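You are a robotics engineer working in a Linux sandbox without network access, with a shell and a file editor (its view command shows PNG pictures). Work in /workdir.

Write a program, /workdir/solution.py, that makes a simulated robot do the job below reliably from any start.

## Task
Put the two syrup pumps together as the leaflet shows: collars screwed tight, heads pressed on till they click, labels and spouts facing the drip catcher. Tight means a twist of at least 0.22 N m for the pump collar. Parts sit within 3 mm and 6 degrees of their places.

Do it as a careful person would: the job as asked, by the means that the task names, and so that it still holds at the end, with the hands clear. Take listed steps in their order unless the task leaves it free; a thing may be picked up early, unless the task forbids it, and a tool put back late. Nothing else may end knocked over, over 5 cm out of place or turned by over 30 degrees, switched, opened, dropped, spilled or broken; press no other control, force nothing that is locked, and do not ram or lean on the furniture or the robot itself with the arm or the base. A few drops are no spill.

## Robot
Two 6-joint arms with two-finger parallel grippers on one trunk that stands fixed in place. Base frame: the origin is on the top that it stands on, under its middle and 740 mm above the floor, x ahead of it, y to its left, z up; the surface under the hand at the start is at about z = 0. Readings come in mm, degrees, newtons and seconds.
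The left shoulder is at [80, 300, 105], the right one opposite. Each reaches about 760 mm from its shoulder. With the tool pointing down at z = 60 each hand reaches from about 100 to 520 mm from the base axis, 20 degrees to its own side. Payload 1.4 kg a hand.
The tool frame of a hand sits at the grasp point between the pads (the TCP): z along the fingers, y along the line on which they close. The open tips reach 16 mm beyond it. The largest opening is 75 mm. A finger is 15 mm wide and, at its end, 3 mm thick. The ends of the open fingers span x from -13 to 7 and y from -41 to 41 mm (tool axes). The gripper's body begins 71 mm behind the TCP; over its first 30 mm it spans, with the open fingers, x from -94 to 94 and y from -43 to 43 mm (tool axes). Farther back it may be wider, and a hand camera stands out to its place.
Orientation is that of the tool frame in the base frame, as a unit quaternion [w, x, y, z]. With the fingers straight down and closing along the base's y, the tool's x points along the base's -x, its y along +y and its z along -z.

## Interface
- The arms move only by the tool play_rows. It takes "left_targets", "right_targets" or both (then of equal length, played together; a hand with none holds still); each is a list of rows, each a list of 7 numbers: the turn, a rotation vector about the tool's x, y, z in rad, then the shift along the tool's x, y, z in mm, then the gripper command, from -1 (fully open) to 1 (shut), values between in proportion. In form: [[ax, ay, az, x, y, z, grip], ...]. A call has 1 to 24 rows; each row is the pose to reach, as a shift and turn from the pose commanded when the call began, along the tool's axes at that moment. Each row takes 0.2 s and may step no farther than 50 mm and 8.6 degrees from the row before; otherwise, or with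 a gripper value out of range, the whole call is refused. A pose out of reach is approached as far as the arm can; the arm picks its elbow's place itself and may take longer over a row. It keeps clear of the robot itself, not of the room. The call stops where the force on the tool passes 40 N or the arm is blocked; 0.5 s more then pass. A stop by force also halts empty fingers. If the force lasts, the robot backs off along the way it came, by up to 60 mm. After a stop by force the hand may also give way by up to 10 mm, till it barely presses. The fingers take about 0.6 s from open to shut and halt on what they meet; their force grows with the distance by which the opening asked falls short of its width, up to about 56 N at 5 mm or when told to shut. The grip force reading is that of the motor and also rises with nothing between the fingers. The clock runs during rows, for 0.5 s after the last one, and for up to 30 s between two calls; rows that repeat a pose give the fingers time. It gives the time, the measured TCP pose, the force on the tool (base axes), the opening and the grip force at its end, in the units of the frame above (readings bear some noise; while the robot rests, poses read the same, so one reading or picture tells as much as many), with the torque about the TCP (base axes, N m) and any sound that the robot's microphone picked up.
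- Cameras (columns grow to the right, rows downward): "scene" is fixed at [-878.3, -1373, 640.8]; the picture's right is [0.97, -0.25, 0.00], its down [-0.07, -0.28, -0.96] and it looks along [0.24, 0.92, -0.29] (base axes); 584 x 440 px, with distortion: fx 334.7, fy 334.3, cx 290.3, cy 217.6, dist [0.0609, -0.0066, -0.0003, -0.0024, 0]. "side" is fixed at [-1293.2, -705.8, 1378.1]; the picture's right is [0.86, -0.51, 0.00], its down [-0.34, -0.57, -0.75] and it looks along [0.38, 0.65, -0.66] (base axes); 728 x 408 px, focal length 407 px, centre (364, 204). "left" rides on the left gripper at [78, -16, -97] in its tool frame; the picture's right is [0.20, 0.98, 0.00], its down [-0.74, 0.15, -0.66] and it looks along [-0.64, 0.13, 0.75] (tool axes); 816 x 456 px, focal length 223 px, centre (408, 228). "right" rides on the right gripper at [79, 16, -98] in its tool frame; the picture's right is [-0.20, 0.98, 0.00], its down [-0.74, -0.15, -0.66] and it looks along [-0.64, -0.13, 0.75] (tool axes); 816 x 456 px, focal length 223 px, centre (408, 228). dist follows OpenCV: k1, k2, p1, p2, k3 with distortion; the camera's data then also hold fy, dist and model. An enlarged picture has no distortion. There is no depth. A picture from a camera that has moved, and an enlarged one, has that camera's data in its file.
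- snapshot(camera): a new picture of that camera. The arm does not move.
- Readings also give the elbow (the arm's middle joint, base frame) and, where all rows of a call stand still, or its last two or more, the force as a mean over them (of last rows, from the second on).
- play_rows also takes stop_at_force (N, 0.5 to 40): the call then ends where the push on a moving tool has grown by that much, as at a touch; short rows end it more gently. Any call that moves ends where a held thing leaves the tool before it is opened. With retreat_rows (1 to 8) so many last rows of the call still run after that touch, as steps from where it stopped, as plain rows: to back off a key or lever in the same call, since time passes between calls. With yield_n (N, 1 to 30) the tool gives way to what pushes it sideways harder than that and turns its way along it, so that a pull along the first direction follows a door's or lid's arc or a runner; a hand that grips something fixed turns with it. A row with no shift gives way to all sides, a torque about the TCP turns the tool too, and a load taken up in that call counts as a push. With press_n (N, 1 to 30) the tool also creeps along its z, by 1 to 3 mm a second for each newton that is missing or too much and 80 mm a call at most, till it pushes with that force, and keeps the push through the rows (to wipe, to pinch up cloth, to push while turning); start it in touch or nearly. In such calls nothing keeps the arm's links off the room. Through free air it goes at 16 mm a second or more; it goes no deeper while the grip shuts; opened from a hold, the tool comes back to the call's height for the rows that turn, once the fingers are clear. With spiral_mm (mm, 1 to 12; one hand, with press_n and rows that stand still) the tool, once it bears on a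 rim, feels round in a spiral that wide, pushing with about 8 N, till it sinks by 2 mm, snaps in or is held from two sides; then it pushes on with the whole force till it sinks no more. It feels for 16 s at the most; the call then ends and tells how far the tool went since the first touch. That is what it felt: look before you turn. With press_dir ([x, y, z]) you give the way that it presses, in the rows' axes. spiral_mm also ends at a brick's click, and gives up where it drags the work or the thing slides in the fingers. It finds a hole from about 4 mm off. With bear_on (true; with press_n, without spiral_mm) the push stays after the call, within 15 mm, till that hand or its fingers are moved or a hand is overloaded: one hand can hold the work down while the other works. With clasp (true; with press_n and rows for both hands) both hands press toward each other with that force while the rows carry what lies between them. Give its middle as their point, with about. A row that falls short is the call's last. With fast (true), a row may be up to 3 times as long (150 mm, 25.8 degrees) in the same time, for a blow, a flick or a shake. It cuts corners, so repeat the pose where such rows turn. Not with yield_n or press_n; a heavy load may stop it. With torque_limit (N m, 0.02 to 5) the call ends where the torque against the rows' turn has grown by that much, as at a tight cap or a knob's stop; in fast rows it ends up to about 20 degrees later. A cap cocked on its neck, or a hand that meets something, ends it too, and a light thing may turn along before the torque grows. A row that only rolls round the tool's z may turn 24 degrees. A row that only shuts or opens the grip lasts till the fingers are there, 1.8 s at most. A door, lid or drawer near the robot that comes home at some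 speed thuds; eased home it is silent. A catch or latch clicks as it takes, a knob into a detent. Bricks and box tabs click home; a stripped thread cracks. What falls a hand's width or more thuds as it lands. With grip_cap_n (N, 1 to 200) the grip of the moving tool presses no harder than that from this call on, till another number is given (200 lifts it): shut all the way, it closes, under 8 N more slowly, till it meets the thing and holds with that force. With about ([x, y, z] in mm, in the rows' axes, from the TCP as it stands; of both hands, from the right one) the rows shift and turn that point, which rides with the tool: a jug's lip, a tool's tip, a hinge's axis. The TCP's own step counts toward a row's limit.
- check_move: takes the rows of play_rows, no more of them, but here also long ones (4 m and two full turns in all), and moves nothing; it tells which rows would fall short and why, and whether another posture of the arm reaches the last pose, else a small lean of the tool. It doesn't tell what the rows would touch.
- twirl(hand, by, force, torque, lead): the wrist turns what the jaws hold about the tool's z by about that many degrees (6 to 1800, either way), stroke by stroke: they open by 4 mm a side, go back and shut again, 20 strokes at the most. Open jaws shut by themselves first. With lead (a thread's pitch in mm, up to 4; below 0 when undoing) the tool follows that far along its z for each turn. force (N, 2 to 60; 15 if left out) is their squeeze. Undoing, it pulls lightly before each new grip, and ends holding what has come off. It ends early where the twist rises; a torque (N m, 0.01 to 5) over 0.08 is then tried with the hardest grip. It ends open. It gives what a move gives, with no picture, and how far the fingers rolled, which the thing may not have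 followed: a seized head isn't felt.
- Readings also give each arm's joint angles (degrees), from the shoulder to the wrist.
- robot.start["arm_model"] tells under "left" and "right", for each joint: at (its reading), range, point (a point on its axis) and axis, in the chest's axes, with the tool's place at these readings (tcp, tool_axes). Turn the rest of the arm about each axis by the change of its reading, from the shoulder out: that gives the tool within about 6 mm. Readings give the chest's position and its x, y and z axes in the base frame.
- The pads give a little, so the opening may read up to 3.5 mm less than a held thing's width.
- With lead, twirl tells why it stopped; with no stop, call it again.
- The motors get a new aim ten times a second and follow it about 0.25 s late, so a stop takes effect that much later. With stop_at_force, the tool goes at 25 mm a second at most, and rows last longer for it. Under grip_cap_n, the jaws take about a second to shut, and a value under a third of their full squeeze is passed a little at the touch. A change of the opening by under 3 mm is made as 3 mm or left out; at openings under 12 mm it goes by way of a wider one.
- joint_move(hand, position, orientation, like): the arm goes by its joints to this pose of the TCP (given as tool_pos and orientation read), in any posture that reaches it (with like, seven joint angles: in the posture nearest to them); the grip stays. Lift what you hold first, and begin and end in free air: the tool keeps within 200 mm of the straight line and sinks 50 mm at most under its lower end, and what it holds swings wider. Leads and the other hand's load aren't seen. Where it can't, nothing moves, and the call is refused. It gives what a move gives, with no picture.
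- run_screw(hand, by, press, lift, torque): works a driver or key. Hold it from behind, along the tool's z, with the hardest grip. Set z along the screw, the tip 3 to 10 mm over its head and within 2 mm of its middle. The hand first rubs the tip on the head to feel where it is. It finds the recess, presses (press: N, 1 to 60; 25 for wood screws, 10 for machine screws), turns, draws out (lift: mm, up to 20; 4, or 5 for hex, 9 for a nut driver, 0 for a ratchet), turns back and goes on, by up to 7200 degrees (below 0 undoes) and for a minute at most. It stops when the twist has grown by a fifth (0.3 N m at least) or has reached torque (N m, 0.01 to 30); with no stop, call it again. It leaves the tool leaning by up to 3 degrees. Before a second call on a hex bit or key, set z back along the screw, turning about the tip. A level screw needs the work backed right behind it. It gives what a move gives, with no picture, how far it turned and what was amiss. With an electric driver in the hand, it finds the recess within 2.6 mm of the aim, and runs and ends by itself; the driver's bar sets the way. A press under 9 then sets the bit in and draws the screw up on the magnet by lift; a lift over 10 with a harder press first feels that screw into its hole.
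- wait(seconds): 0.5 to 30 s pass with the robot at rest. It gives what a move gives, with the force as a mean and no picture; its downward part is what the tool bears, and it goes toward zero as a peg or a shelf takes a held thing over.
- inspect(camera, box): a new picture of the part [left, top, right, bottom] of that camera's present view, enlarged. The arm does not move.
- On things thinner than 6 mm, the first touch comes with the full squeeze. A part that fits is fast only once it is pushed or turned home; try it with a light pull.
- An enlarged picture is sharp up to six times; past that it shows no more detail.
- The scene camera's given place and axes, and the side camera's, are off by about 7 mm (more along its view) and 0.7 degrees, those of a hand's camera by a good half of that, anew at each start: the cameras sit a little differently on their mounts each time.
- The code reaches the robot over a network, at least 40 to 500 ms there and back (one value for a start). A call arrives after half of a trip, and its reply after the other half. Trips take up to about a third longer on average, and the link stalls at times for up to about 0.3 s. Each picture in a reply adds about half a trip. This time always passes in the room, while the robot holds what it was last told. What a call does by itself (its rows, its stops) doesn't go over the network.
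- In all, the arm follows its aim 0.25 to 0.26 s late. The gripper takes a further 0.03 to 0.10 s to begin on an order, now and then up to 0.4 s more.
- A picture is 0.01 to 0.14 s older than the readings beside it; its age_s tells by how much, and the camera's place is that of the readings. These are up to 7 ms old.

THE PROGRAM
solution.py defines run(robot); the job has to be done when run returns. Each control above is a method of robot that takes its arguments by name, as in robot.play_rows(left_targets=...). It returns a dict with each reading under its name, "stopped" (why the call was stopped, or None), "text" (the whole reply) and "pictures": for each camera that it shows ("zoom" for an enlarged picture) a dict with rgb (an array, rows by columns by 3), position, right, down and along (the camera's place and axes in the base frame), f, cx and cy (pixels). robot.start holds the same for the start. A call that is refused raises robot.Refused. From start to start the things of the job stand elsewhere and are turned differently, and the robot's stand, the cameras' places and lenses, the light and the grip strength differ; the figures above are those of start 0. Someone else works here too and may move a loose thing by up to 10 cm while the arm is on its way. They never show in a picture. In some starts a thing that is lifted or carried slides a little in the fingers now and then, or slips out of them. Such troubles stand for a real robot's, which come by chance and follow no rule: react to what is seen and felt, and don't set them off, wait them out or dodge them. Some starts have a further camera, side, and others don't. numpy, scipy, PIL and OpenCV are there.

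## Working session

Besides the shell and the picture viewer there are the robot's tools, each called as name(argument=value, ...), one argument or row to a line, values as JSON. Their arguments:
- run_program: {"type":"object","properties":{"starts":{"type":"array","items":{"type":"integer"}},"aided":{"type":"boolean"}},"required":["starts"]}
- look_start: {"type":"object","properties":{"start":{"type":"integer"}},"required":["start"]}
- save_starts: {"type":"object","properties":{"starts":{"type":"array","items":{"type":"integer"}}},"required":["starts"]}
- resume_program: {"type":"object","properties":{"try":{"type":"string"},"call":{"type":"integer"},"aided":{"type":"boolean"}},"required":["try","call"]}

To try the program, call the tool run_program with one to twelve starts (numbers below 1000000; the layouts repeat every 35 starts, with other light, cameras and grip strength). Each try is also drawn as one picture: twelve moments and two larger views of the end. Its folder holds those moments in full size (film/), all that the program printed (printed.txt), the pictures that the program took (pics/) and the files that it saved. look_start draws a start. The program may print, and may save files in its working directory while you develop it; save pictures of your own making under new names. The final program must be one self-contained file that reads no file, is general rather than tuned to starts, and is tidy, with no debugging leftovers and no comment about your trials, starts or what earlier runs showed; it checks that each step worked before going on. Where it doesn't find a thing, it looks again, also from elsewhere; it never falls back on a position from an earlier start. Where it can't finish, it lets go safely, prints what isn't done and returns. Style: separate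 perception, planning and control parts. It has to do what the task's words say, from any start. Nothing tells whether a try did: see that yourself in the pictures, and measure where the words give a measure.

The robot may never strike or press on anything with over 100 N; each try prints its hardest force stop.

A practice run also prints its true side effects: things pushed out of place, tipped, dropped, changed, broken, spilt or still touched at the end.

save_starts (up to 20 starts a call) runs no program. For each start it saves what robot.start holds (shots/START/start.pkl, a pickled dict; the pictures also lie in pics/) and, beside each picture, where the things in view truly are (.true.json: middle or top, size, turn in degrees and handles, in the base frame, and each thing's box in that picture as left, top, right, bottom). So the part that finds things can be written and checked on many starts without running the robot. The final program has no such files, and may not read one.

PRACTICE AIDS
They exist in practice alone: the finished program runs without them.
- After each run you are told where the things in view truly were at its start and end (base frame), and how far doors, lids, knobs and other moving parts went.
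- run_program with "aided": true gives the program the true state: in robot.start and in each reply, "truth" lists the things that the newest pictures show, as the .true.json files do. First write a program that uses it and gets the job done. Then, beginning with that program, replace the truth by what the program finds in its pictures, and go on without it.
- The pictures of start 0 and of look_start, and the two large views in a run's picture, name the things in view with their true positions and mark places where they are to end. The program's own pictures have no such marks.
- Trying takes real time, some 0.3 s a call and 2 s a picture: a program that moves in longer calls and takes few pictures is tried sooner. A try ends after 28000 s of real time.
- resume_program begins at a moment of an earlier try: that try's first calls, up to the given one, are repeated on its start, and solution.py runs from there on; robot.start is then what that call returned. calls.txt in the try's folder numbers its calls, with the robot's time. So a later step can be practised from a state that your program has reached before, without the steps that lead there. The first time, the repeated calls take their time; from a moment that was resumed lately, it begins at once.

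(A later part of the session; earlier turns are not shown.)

View /workdir/pics/a.png

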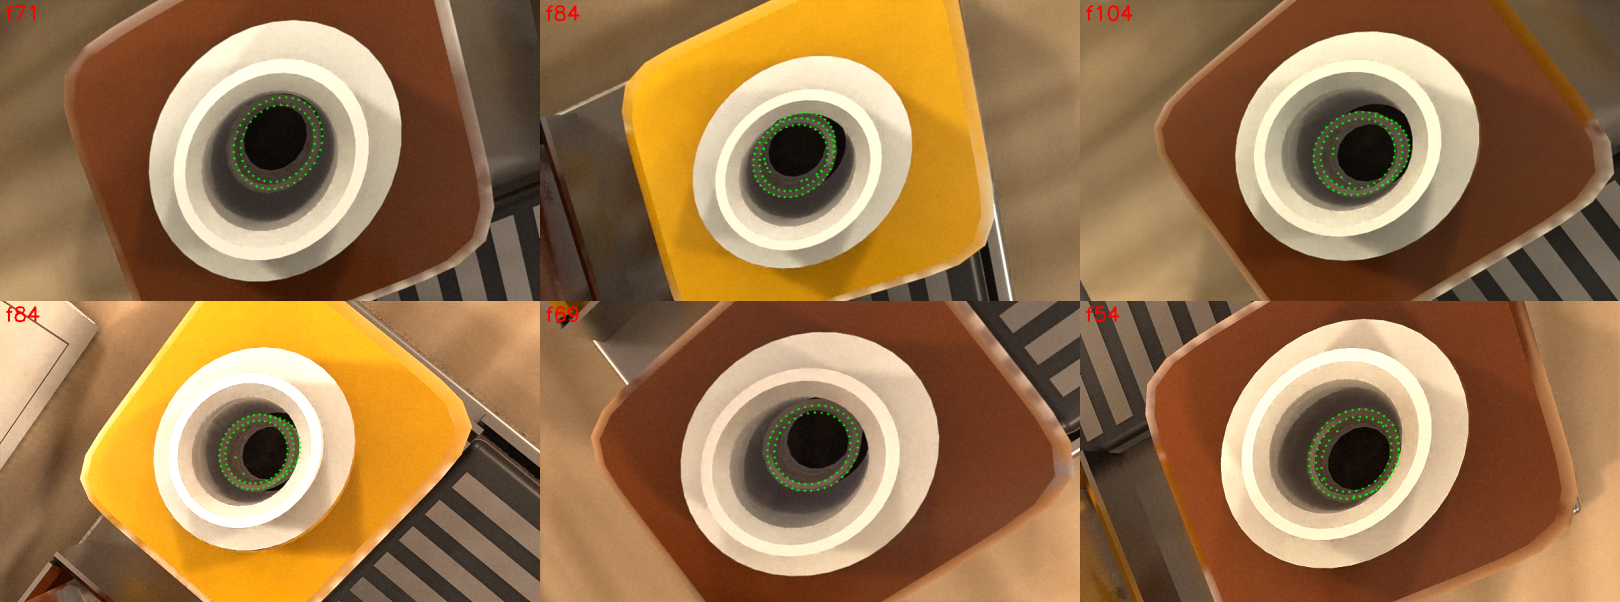

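```bash
cd /workdir && cat build.sh && wc -l src/*.py && cat src/a_geometry.py src/b_shapes.py
```

```text
#!/bin/bash
# usage: build.sh [extra dev files]; without any, the note(...) lines are stripped
cd /workdir; python3 - "$@" <<'P'
import glob,sys,re
s='\n\n'.join(open(f).read() for f in sorted(glob.glob('src/[a-z]_*.py')))
if not sys.argv[1:]: s=re.sub(r'^ *note\(.*\n','',s,flags=re.M)
for f in sys.argv[1:]: s+='\n'+open(f).read()
open('solution.py','w').write(s);compile(s,'solution.py','exec')
P
   203 src/a_geometry.py
   285 src/b_shapes.py
   238 src/c_calibration.py
   130 src/d_fitting.py
   199 src/e_finding.py
   230 src/f_scene.py
   169 src/g_paths.py
   307 src/h_grasps.py
   197 src/k_arm.py
   196 src/l_rig.py
   118 src/m_skills.py
   156 src/n_fitting.py
   247 src/o_job.py
  2675 total
"""Assembles the two syrup pumps of the leaflet with a two-armed robot.

Parts of this file:
  geometry     poses, arm kinematics and the shapes of the parts
  perception   self-calibration, finding the parts, measuring their poses
  planning     clearance checks, paths, grasps and ways to bring a part to its place
  control      arm motions and the skills that pick, fit, screw and press
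  job          the steps of the leaflet in their order, each one checked

Lengths are in mm, angles in degrees, forces in N. A pose is a 4 x 4 matrix in the base frame.
"""
import itertools
from contextlib import suppress
from dataclasses import dataclass, field, replace
from functools import cached_property, lru_cache, partial

import cv2
import numpy as np
from scipy import ndimage
from scipy.sparse.csgraph import dijkstra
from scipy.spatial.transform import Rotation

# ======================================================================================
# Geometry: poses and kinematics
# ======================================================================================

HANDS = ("left", "right")
SIDE = {"left": 1, "right": -1}
OTHER = {"left": "right", "right": "left"}
UP = np.array([0.0, 0.0, 1.0])
TOOL_DOWN = np.diag([-1.0, 1.0, -1.0])
JOINT_LOW = np.array([-148.0, -88.0, 2.0, -88.0, 2.0, -118.0])
JOINT_HIGH = np.array([173.0, 118.0, 175.0, 88.0, 178.0, 118.0])
SHOULDER_OFFSET, UPPER_ARM, FOREARM, WRIST_DROP = 20.0, 264.0, (245.0, 60.0), 74.0
WRIST_TO_TCP = np.array([-44.0, 0.0, -166.3])
JOINT_STIFFNESS = np.array([1.4, 1.4, 1.4, 0.175, 0.175, 0.175])
JOINT_STICKING = np.array([0.25, 0.4, 0.5, 0.55, 0.3, 0.25])
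FULL_OPENING = 75.0


def turn(axis, degrees):
    """Rotation matrices about the x (0), y (1) or z (2) axis."""
    angle = np.radians(np.asarray(degrees, float))
    i, j = (axis + 1) % 3, (axis + 2) % 3
    rotation = np.zeros(angle.shape + (3, 3))
    rotation[..., axis, axis] = 1.0
    rotation[..., i, i] = rotation[..., j, j] = np.cos(angle)
    rotation[..., j, i] = np.sin(angle)
    rotation[..., i, j] = -np.sin(angle)
    return rotation


def pose(rotation=np.eye(3), position=(0.0, 0.0, 0.0)):
    rotation, position = np.asarray(rotation, float), np.asarray(position, float)
    result = np.zeros(np.broadcast_shapes(rotation.shape[:-2], position.shape[:-1]) + (4, 4))
    result[..., :3, :3], result[..., :3, 3], result[..., 3, 3] = rotation, position, 1.0
    return result


def shift(x=0.0, y=0.0, z=0.0):
    return pose(position=(x, y, z))


def upright(x, y, z=0.0, yaw=0.0):
    return pose(turn(2, yaw), (x, y, z))


def inverse(frame):
    back = np.swapaxes(frame[..., :3, :3], -1, -2)
    return pose(back, -np.einsum("...ij,...j->...i", back, frame[..., :3, 3]))


def apply(frame, points):
    """Points given in a frame, expressed in that frame's parent."""
    return np.asarray(points, float) @ frame[:3, :3].T + frame[:3, 3]


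def moved(frame, offset):
    """The frame shifted along the base axes."""
    return pose(frame[..., :3, :3], frame[..., :3, 3] + np.asarray(offset, float))


def spun(frame, centre, degrees):
    """The frame turned about the vertical through a point."""
    return shift(*centre) @ pose(turn(2, degrees)) @ shift(*-np.asarray(centre)) @ frame


def small_motion(vector):
    """The pose given by a rotation vector in degrees and a shift."""
    return pose(Rotation.from_rotvec(vector[..., :3], degrees=True).as_matrix(), vector[..., 3:])


def rotation_vector(rotation):
    return Rotation.from_matrix(rotation).as_rotvec(degrees=True)


def difference(a, b):
    """Turn and shift from pose b to pose a, along the base axes."""
    return np.concatenate([rotation_vector(a[..., :3, :3] @ np.swapaxes(b[..., :3, :3], -1, -2)),
                           a[..., :3, 3] - b[..., :3, 3]], -1)


def blend(a, b, share):
    """Poses on the straight way from a to b."""
    step = np.multiply.outer(share, difference(b, a))
    return pose(small_motion(step)[..., :3, :3] @ a[:3, :3], a[:3, 3] + step[..., 3:])


def norm(vectors):
    return np.linalg.norm(vectors, axis=-1)


def unit(vectors):
    return vectors / np.maximum(norm(vectors), 1e-12)[..., None]


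def wrap(degrees, period=360.0):
    return (degrees + period / 2) % period - period / 2


def yaw_of(frame):
    return float(np.degrees(np.arctan2(frame[1, 0], frame[0, 0])))


def lean_of(frame):
    """Angle between the frame's z and the vertical."""
    return float(np.degrees(np.arccos(np.clip(frame[2, 2], -1.0, 1.0))))


def plumb(frame):
    """The frame with its z made vertical."""
    return upright(*frame[:3, 3], yaw_of(frame))


def arm_base(hand):
    return np.array([60.0, 300.0 * SIDE[hand], 105.0])


def arm_frames(hand, joints):
    """For joint angles (..., 6): a point on each joint's axis, the axes, and the tool pose."""
    q, side = np.moveaxis(np.asarray(joints, float), -1, 0), SIDE[hand]
    swing = turn(2, -side * q[0])
    upper = swing @ turn(1, q[1])
    fore = upper @ turn(1, q[2] - 90)
    wrist = fore @ turn(1, q[3] - 90)
    palm = wrist @ turn(0, side * (q[4] - 90))
    tool = palm @ turn(2, side * q[5])
    shoulder = arm_base(hand) + swing[..., 0] * SHOULDER_OFFSET
    elbow = shoulder + upper[..., 2] * UPPER_ARM
    bend = elbow + fore[..., 0] * FOREARM[0] + fore[..., 2] * FOREARM[1]
    centre = bend - wrist[..., 2] * WRIST_DROP
    points = np.stack([shoulder - swing[..., 0] * SHOULDER_OFFSET, shoulder, elbow, bend, centre, centre], -2)
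    axes = np.stack([-side * swing[..., 2], swing[..., 1], swing[..., 1], swing[..., 1],
                     side * wrist[..., 0], side * palm[..., 2]], -2)
    return points, axes, pose(tool @ TOOL_DOWN, centre + tool @ WRIST_TO_TCP)


def tool_pose(hand, joints):
    return arm_frames(hand, joints)[2]


def joint_angles(hand, tool):
    """Joint angles (..., 6) that give the tool poses; NaN where the arm is too short."""
    side, rotation = SIDE[hand], tool[..., :3, :3] @ TOOL_DOWN
    centre = tool[..., :3, 3] - rotation @ WRIST_TO_TCP - arm_base(hand)
    swing = np.degrees(np.arctan2(centre[..., 1], centre[..., 0]))
    local = turn(2, -swing) @ rotation
    pitch = np.arctan2(local[..., 0, 2], local[..., 2, 2])
    sideways = np.degrees(np.arcsin(np.clip(-local[..., 1, 2], -1.0, 1.0)))
    roll = np.degrees(np.arctan2(local[..., 1, 0], local[..., 1, 1]))
    out = np.hypot(centre[..., 0], centre[..., 1]) - SHOULDER_OFFSET + WRIST_DROP * np.sin(pitch)
    high = centre[..., 2] + WRIST_DROP * np.cos(pitch)
    forearm = np.hypot(*FOREARM)
    cosine = (out ** 2 + high ** 2 - UPPER_ARM ** 2 - forearm ** 2) / (2 * UPPER_ARM * forearm)
    fold = np.arccos(np.where(np.abs(cosine) <= 1, cosine, np.nan))
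    shoulder = np.degrees(np.arctan2(out, high)
                          - np.arctan2(forearm * np.sin(fold), UPPER_ARM + forearm * np.cos(fold)))
    elbow = np.degrees(fold + np.arctan2(FOREARM[1], FOREARM[0]))
    return np.stack([-side * swing, shoulder, elbow, np.degrees(pitch) + 180 - shoulder - elbow,
                     90 + side * sideways, side * roll], -1)


def joint_margin(joints):
    """Degrees left to the nearest end of a joint's range; negative when out of reach."""
    return np.nan_to_num(np.minimum(joints - JOINT_LOW, JOINT_HIGH - joints).min(-1), nan=-99.0)


def levers(hand, joints, point):
    """The matrix that turns a force and a torque (N m) at a point of the tool into joint torques."""
    points, axes, tool = arm_frames(hand, joints)
    return np.hstack([np.cross(axes, apply(tool, point) - points) / 1000, axes])


def gravity_torques(hand, joints):
    """Torque (N m) that the arm's own weight puts on each joint."""
    points, axes, tool = arm_frames(hand, joints)
    centres = [(points[..., k, :] + points[..., k + 1, :]) / 2 for k in (1, 2, 3, 4)]
    centres.append(points[..., 5, :] + tool[..., :3, :3] @ (15.0, 0.0, 60.0))
    torques = np.zeros(np.shape(joints))
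    for link, (centre, mass) in enumerate(zip(centres, (1.2, 1.0, 0.45, 0.35, 0.7)), start=1):
        moment = np.cross(centre[..., None, :] - points, -UP * mass * 9.81e-3)
        torques += (moment * axes).sum(-1) * (np.arange(6) <= link)
    return torques
# ======================================================================================
# Geometry: shapes
# ======================================================================================


class Loft:
    """A solid whose cross-sections along z are rounded rectangles.

    A section is (z, half length, half width, corner radius, middle x, middle y).
    """

    def __init__(self, sections, frame=np.eye(4)):
        self.sections, self.frame = np.array(sorted(map(tuple, sections)), float), frame

    def section_at(self, z):
        return [np.interp(z, self.sections[:, 0], column) for column in self.sections.T[1:]]

    def distance(self, points):
        x, y, z = np.moveaxis(apply(inverse(self.frame), points), -1, 0)
        half_x, half_y, radius, middle_x, middle_y = self.section_at(z)

        def corner(a, b):
            return np.hypot(np.maximum(a, 0), np.maximum(b, 0)) + np.minimum(np.maximum(a, b), 0)

        flat = corner(np.abs(x - middle_x) - half_x + radius, np.abs(y - middle_y) - half_y + radius) - radius
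        return corner(flat, np.maximum(self.sections[0, 0] - z, z - self.sections[-1, 0]))

    def corners(self, z):
        """Middles of the four corner arcs at a height, and their radius."""
        half_x, half_y, radius, middle_x, middle_y = self.section_at(z)
        reach = np.array([[1, 1], [-1, 1], [-1, -1], [1, -1]]) * (half_x - radius, half_y - radius)
        return np.column_stack([reach + (middle_x, middle_y), np.full(4, z)]), radius

    def outline(self, z):
        middles, radius = self.corners(z)
        angles = np.radians(np.linspace(0, 90, 13) + 90 * np.arange(4)[:, None])
        arcs = middles[:, None] + radius * np.stack([np.cos(angles), np.sin(angles), 0 * angles], -1)
        return apply(self.frame, np.vstack([*arcs, arcs[0, :1]]))

    def creases(self):
        """The heights at which the outline is a sharp edge."""
        steps = np.diff(self.sections[:, :3], axis=0)
        slopes = np.degrees(np.arctan2(steps[:, 1:], steps[:, :1]))
        return self.sections[np.r_[True, np.abs(np.diff(slopes, axis=0)).max(1) > 30, True], 0]

    def ribs(self):
        """The lengthwise edges, each as a cone: its two ends and their radii."""
        found = []
        for low, high in zip(self.sections[:-1, 0], self.sections[1:, 0]):
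            (starts, start_radius), (ends, end_radius) = self.corners(low), self.corners(high)
            found += [(*apply(self.frame, a), *apply(self.frame, b), start_radius, end_radius)
                      for a, b in zip(starts, ends)]
        return sorted(set(found))

    def surface(self, spacing):
        low, high = self.sections[[0, -1], 0]
        levels = np.linspace(low, high, int((high - low) / spacing) + 2)
        points = [along_line(self.outline(z), spacing)[0] for z in levels]
        for rim in points[0], points[-1]:
            middle, rings = rim.mean(0), int(norm(rim - rim.mean(0)).max() / spacing) + 1
            points += [middle + (rim[::rings // (k + 1)] - middle) * k / rings for k in range(rings)]
        return np.vstack(points + [self.outline(z)[6::13] for z in (low, high)])


def along_line(line, spacing):
    """Evenly spaced points on a polyline, and its direction at each."""
    steps = np.diff(line, axis=0)
    lengths = np.concatenate([[0], np.cumsum(norm(steps))])
    count = max(int(lengths[-1] / spacing), 1)
    at = (np.arange(count) + 0.5) / count * lengths[-1]
    index = np.clip(np.searchsorted(lengths, at) - 1, 0, len(steps) - 1)
    return line[index] + unit(steps[index]) * (at - lengths[index])[:, None], unit(steps[index])


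def lathe(*profile, frame=np.eye(4)):
    """A round solid from (z, radius) pairs."""
    return Loft([(z, radius, radius, radius, 0, 0) for z, radius in profile], frame)


def slab(*layers, radius=0.0, frame=np.eye(4)):
    """A block from (z, (least x, most x), (least y, most y)) layers."""
    return Loft([(z, (x[1] - x[0]) / 2, (y[1] - y[0]) / 2, radius, sum(x) / 2, sum(y) / 2)
                 for z, x, y in layers], frame)


def box(x, y, z, radius=0.0):
    return slab((z[0], x, y), (z[1], x, y), radius=radius)


def rod(start, end, radius):
    way = np.subtract(end, start, dtype=float)
    return lathe((0, radius), (norm(way), radius),
                 frame=pose(Rotation.align_vectors([way], [UP])[0].as_matrix(), start))


def patch(corner, first_side, second_side):
    """The outline of a printed rectangle."""
    return np.add(corner, np.array([[0, 0], [1, 0], [1, 1], [0, 1], [0, 0]]) @ np.array([first_side, second_side]))


class Shape:
    """The form of one kind of thing: solids less hollows, and the edges that pictures show of it."""

    def __init__(self, solids, hollows=(), marks=()):
        self.solids, self.hollows, self.marks = solids, hollows, marks
        outlines = np.vstack([solid.outline(z) for solid in solids for z in solid.sections[:, 0]])
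        self.low, self.high = outlines.min(0), outlines.max(0)
        self.middle, self.radius = (self.low + self.high) / 2, norm(self.high - self.low) / 2
        self.step = max(0.6, (np.prod(self.high - self.low) / 4e5) ** (1 / 3))

    def exact_distance(self, points):
        solid = np.min([solid.distance(points) for solid in self.solids], 0)
        return np.max([solid] + [-hollow.distance(points) for hollow in self.hollows], 0)

    @cached_property
    def grid(self):
        axes = [np.arange(low, high + self.step, self.step) for low, high in zip(self.low, self.high)]
        return self.exact_distance(np.stack(np.meshgrid(*axes, indexing="ij"), -1)).astype(np.float32)

    def distance(self, points):
        """Signed distance of points, given in the shape's frame, from its surface."""
        boxed = np.clip(points, self.low, self.high)
        inner = ndimage.map_coordinates(self.grid, np.moveaxis((boxed - self.low) / self.step, -1, 0),
                                        order=1, mode="nearest")
        outer = norm(points - boxed)
        return np.where(outer > 0, np.hypot(np.maximum(inner, 0), outer), inner)

    def blocks(self, points, eye, margin):
        """Which points are hidden from the eye by the shape, grown by the margin."""
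        way = eye - points + 1e-9
        ends = np.stack([(self.low - margin - points) / way, (self.high + margin - points) / way])
        first, last = np.maximum(ends.min(0).max(1), 0), np.minimum(ends.max(0).min(1), 1)
        hidden, crossing = np.zeros(len(points), bool), first < last
        share = first[crossing, None] + (last - first)[crossing, None] * np.linspace(0, 1, 36 if self.radius < 100 else 60) ** 1.4
        probes = points[crossing, None] + share[..., None] * way[crossing, None]
        hidden[crossing] = self.distance(probes).min(1, initial=np.inf) < margin
        return hidden

    @cached_property
    def fixed_edges(self):
        """Points a millimetre apart on the outlines and marks, and their directions."""
        lines = [solid.outline(z) for solid in self.solids for z in solid.creases()]
        lines += [hollow.outline(z) for hollow in self.hollows for z in hollow.sections[:, 0]]
        points, ways = (np.vstack(part) for part in zip(*(along_line(line, 1.0) for line in (*lines, *self.marks))))
        on_surface = np.abs(self.exact_distance(points)) < 0.35
        return points[on_surface], ways[on_surface]

    @cached_property
    def ribs(self):
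        return np.array([rib for solid in self.solids for rib in solid.ribs()])

    def edges(self, eye, spacing):
        """Points on the edges and on the contours as seen from the eye, and their directions."""
        start, end, radii = self.ribs[:, :3], self.ribs[:, 3:6], self.ribs[:, 6:]
        length, axis = norm(end - start), unit(end - start)
        height = ((eye - start) * axis).sum(1)
        outward = eye - start - height[:, None] * axis
        cosine = (radii[:, 0] + (radii[:, 1] - radii[:, 0]) * height / length) / norm(outward)
        stride = max(int(round(spacing)), 1)
        found = [(self.fixed_edges[0][::stride], self.fixed_edges[1][::stride])]
        for k in np.flatnonzero(np.abs(cosine) < 1):
            sideways = np.sqrt(1 - cosine[k] ** 2) * np.cross(axis[k], unit(outward[k]))
            for side in (1, -1) if radii[k].any() else (0,):
                normal = cosine[k] * unit(outward[k]) + side * sideways
                found.append(along_line(np.array([start[k], end[k]]) + np.outer(radii[k], normal), stride))
        return np.vstack([part[0] for part in found]), np.vstack([part[1] for part in found])

    @cached_property
    def skins(self):
        """For each solid, points that cover its outside."""
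        spacing = np.clip(self.radius / 9, 4.0, 12.0)
        skins = [solid.surface(spacing) for solid in self.solids]
        return [skin[np.unique(np.round(skin / spacing * 3), axis=0, return_index=True)[1]] for skin in skins]

    @cached_property
    def surface(self):
        points = np.vstack(self.skins)
        return points[np.abs(self.exact_distance(points)) < 0.5]


@dataclass(eq=False)
class Body:
    """A shape at a place."""
    shape: Shape
    pose: np.ndarray

    @property
    def middle(self):
        return apply(self.pose, self.shape.middle)

    @property
    def points(self):
        return apply(self.pose, self.shape.surface)

    @property
    def bounds(self):
        reach = np.abs(self.pose[:3, :3]) @ (self.shape.high - self.shape.low) / 2
        return self.middle - reach, self.middle + reach

    def distance(self, points):
        return self.shape.distance(apply(inverse(self.pose), points))

    def hides(self, points, eye, margin):
        back = inverse(self.pose)
        return self.shape.blocks(apply(back, points), apply(back, eye), margin)


def span(half, middle=0.0):
    return middle - half, middle + half


SOCKET_X, SOCKET_Y, STAND_FLOOR, STAND_TOP, TRAY_Y, TRAY_RIM = 46.0, 30.1, 8.0, 48.0, -31.7, 15.0
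JAR_TOP, BARREL_SEAT, BARREL_TOP, BORE_FLOOR = 134.0, 118.0, 133.0, 65.0
SPRING_TOP, PLUNGER_TOP, COLLAR_TOP, HEAD_TOP, CATCHER_TOP = 30.0, 75.0, 31.0, 27.0, 17.0
DRAINER_FLOOR, DRAINER_SOCKET_X = 8.0, -28.0
LABEL = patch((-20, -28, 58), (40, 0, 0), (0, 0, 34))
TRAY_WALL = ((STAND_FLOOR, 4), (10.5, 4), (TRAY_RIM, 2))

JAR = Shape([Loft([(1, 27.9, 27.9, 9.1, 0, 0), (111, 27.9, 27.9, 9.1, 0, 0), (119, 25.6, 25.6, 9.1, 0, 0)]),
             lathe((119, 16.3), (JAR_TOP, 16.3))],
            [lathe((5, 11.7), (131, 11.7), (JAR_TOP, 13.75), (JAR_TOP + 9, 13.75))])
SHAPES = {
    "stand": Shape(
        [box(span(87.3), span(65.4), (0, 7), radius=1.5),
         slab(*[(z, span(85.2), (-64.2, wall - 64.2)) for z, wall in TRAY_WALL]),
         slab(*[(z, (-85.2, wall - 85.2), (-64.2, -3)) for z, wall in TRAY_WALL]),
         slab(*[(z, (85.2 - wall, 85.2), (-64.2, -3)) for z, wall in TRAY_WALL])]
        + [box(span(33, x), span(33, SOCKET_Y), (STAND_FLOOR, STAND_TOP)) for x in (-SOCKET_X, SOCKET_X)],
        [slab(*[(z, span(half, x), span(half, SOCKET_Y))
                for z, half in ((STAND_FLOOR, 28.8), (43, 28.8), (STAND_TOP, 31.2), (60, 31.2))])
         for x in (-SOCKET_X, SOCKET_X)],
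        [patch((x - 23, SOCKET_Y - 33, 28.8), (46, 0, 0), (0, 0, 12)) for x in (-SOCKET_X, SOCKET_X)]),
    "catcher": Shape([box(span(79.3), span(26.5), (0, 16.4), radius=2)],
                     marks=[np.array([[x - 2.6, y, 16.7], [x + 2.6, y, 16.7]])
                            for x in np.linspace(-69.4, 69.4, 16) for y in (-22.3, 22.3)]
                     + [np.array([[x, -22, 16.7], [x, 22, 16.7]]) for x in (-72, 72)]),
    "brown jar": JAR,
    "honey jar": JAR,
    "barrel": Shape([lathe((0, 2.8), (3, 4), (52, 4), (63, 11.05), (BARREL_SEAT, 11.05)),
                     lathe((BARREL_SEAT, 16.2), (121, 16.2)), lathe((121, 11.5), (BARREL_TOP, 11.5))],
                    [lathe((BORE_FLOOR, 8.25), (130.3, 8.25), (BARREL_TOP, 10.05), (BARREL_TOP + 9, 10.05))]),
    "spring": Shape([lathe((0, 6.8), (29, 6.8))], [lathe((-9, 5.7), (29, 5.7), (38, 5.7))]),
    "plunger": Shape([lathe((0, 7.9), (19.4, 7.9)), lathe((19.4, 4.05), (73.1, 4.05), (PLUNGER_TOP, 2.8))]),
    "collar": Shape([lathe((0, 21), (29, 21), (COLLAR_TOP, 19.05))],
                    [lathe((-9, 17), (0, 17), (27, 17)), lathe((20, 4.9), (COLLAR_TOP, 4.9), (40, 4.9))]),
    "head": Shape([lathe((0, 9.05), (15, 9.05)), lathe((15, 14.05), (25, 14.05), (HEAD_TOP, 12.05)),
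                   rod((0, 0, 20.6), (0, -49.9, 18), 3.55), rod((0, -49.9, 18), (0, -55.3, 11), 3.55)],
                  [lathe((-9, 4.3), (0, 4.3), (12, 4.3))]),
    "drainer": Shape([box(span(110), span(30), (0, DRAINER_FLOOR)),
                      lathe((DRAINER_FLOOR, 4), (14, 4), (19, 1.8), frame=shift(-84)),
                      lathe((DRAINER_FLOOR, 12.4), (24, 12.4), frame=shift(DRAINER_SOCKET_X)),
                      lathe((DRAINER_FLOOR, 12), (18, 12), frame=shift(28)),
                      lathe((DRAINER_FLOOR, 8.3), (48, 8.3), frame=shift(84))],
                     [lathe((DRAINER_FLOOR, 9.2), (24, 9.2), (40, 9.2), frame=shift(x)) for x in (DRAINER_SOCKET_X, 28)]),
    "leaflet": Shape([slab((3, span(210), (-97, -91)), (265, span(210), (53, 59))), box(span(210), span(96), (0, 3))]),
}

FINGER = Shape([slab((16, (-13, 7), (0, 3)), (-55, (-94, 8), (0, 21)), (-71, (-94, 8), (0, 21)))])
PALM = Shape([box((-88, 2), span(50), (-100, -71)), lathe((-195, 30), (-95, 30), frame=shift(-44))])
HAND_CAMERA = Shape([box((72, 102), span(32), (-124, -92)), rod((-15, 0, -122), (80, 0, -112), 8)])
LINK_RADII = (38.0, 45.0, 36.0)
LINKS = [Shape([lathe((-radius / 2, radius), (length + radius / 2, radius))])
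         for length, radius in zip((UPPER_ARM, np.hypot(*FOREARM), WRIST_DROP), LINK_RADII)]
ARM_FOOT = Shape([lathe((0, 46), (140, 46)), box(span(38), span(102), (0, 3))])
TRUNK = Shape([lathe((0, 57), (62, 57), (75, 44), (108, 44)), rod((0, 0, 100), (-80, 0, 400), 32)])
ROBOT_BASE = [Body(TRUNK, shift())] + [Body(ARM_FOOT, shift(*arm_base(hand)[:2])) for hand in HANDS]


def finger_bodies(tool, opening):
    return [Body(FINGER, tool @ pose(np.diag([1.0, side, 1.0]), (0, side * opening / 2, 0))) for side in (1, -1)]


def hand_bodies(tool, opening):
    return finger_bodies(tool, opening) + [Body(PALM, tool)]


def link_bodies(hand, joints):
    points, axes, _ = arm_frames(hand, joints)
    ways = unit(np.diff(points[1:5], axis=0))
    return [Body(link, pose(np.column_stack([np.cross(axes[1], way), axes[1], way]), start))
            for link, start, way in zip(LINKS, points[1:4], ways)]


def arm_bodies(hand, joints, tool, opening):
    return hand_bodies(tool, opening) + [Body(HAND_CAMERA, tool)] + link_bodies(hand, joints)
```

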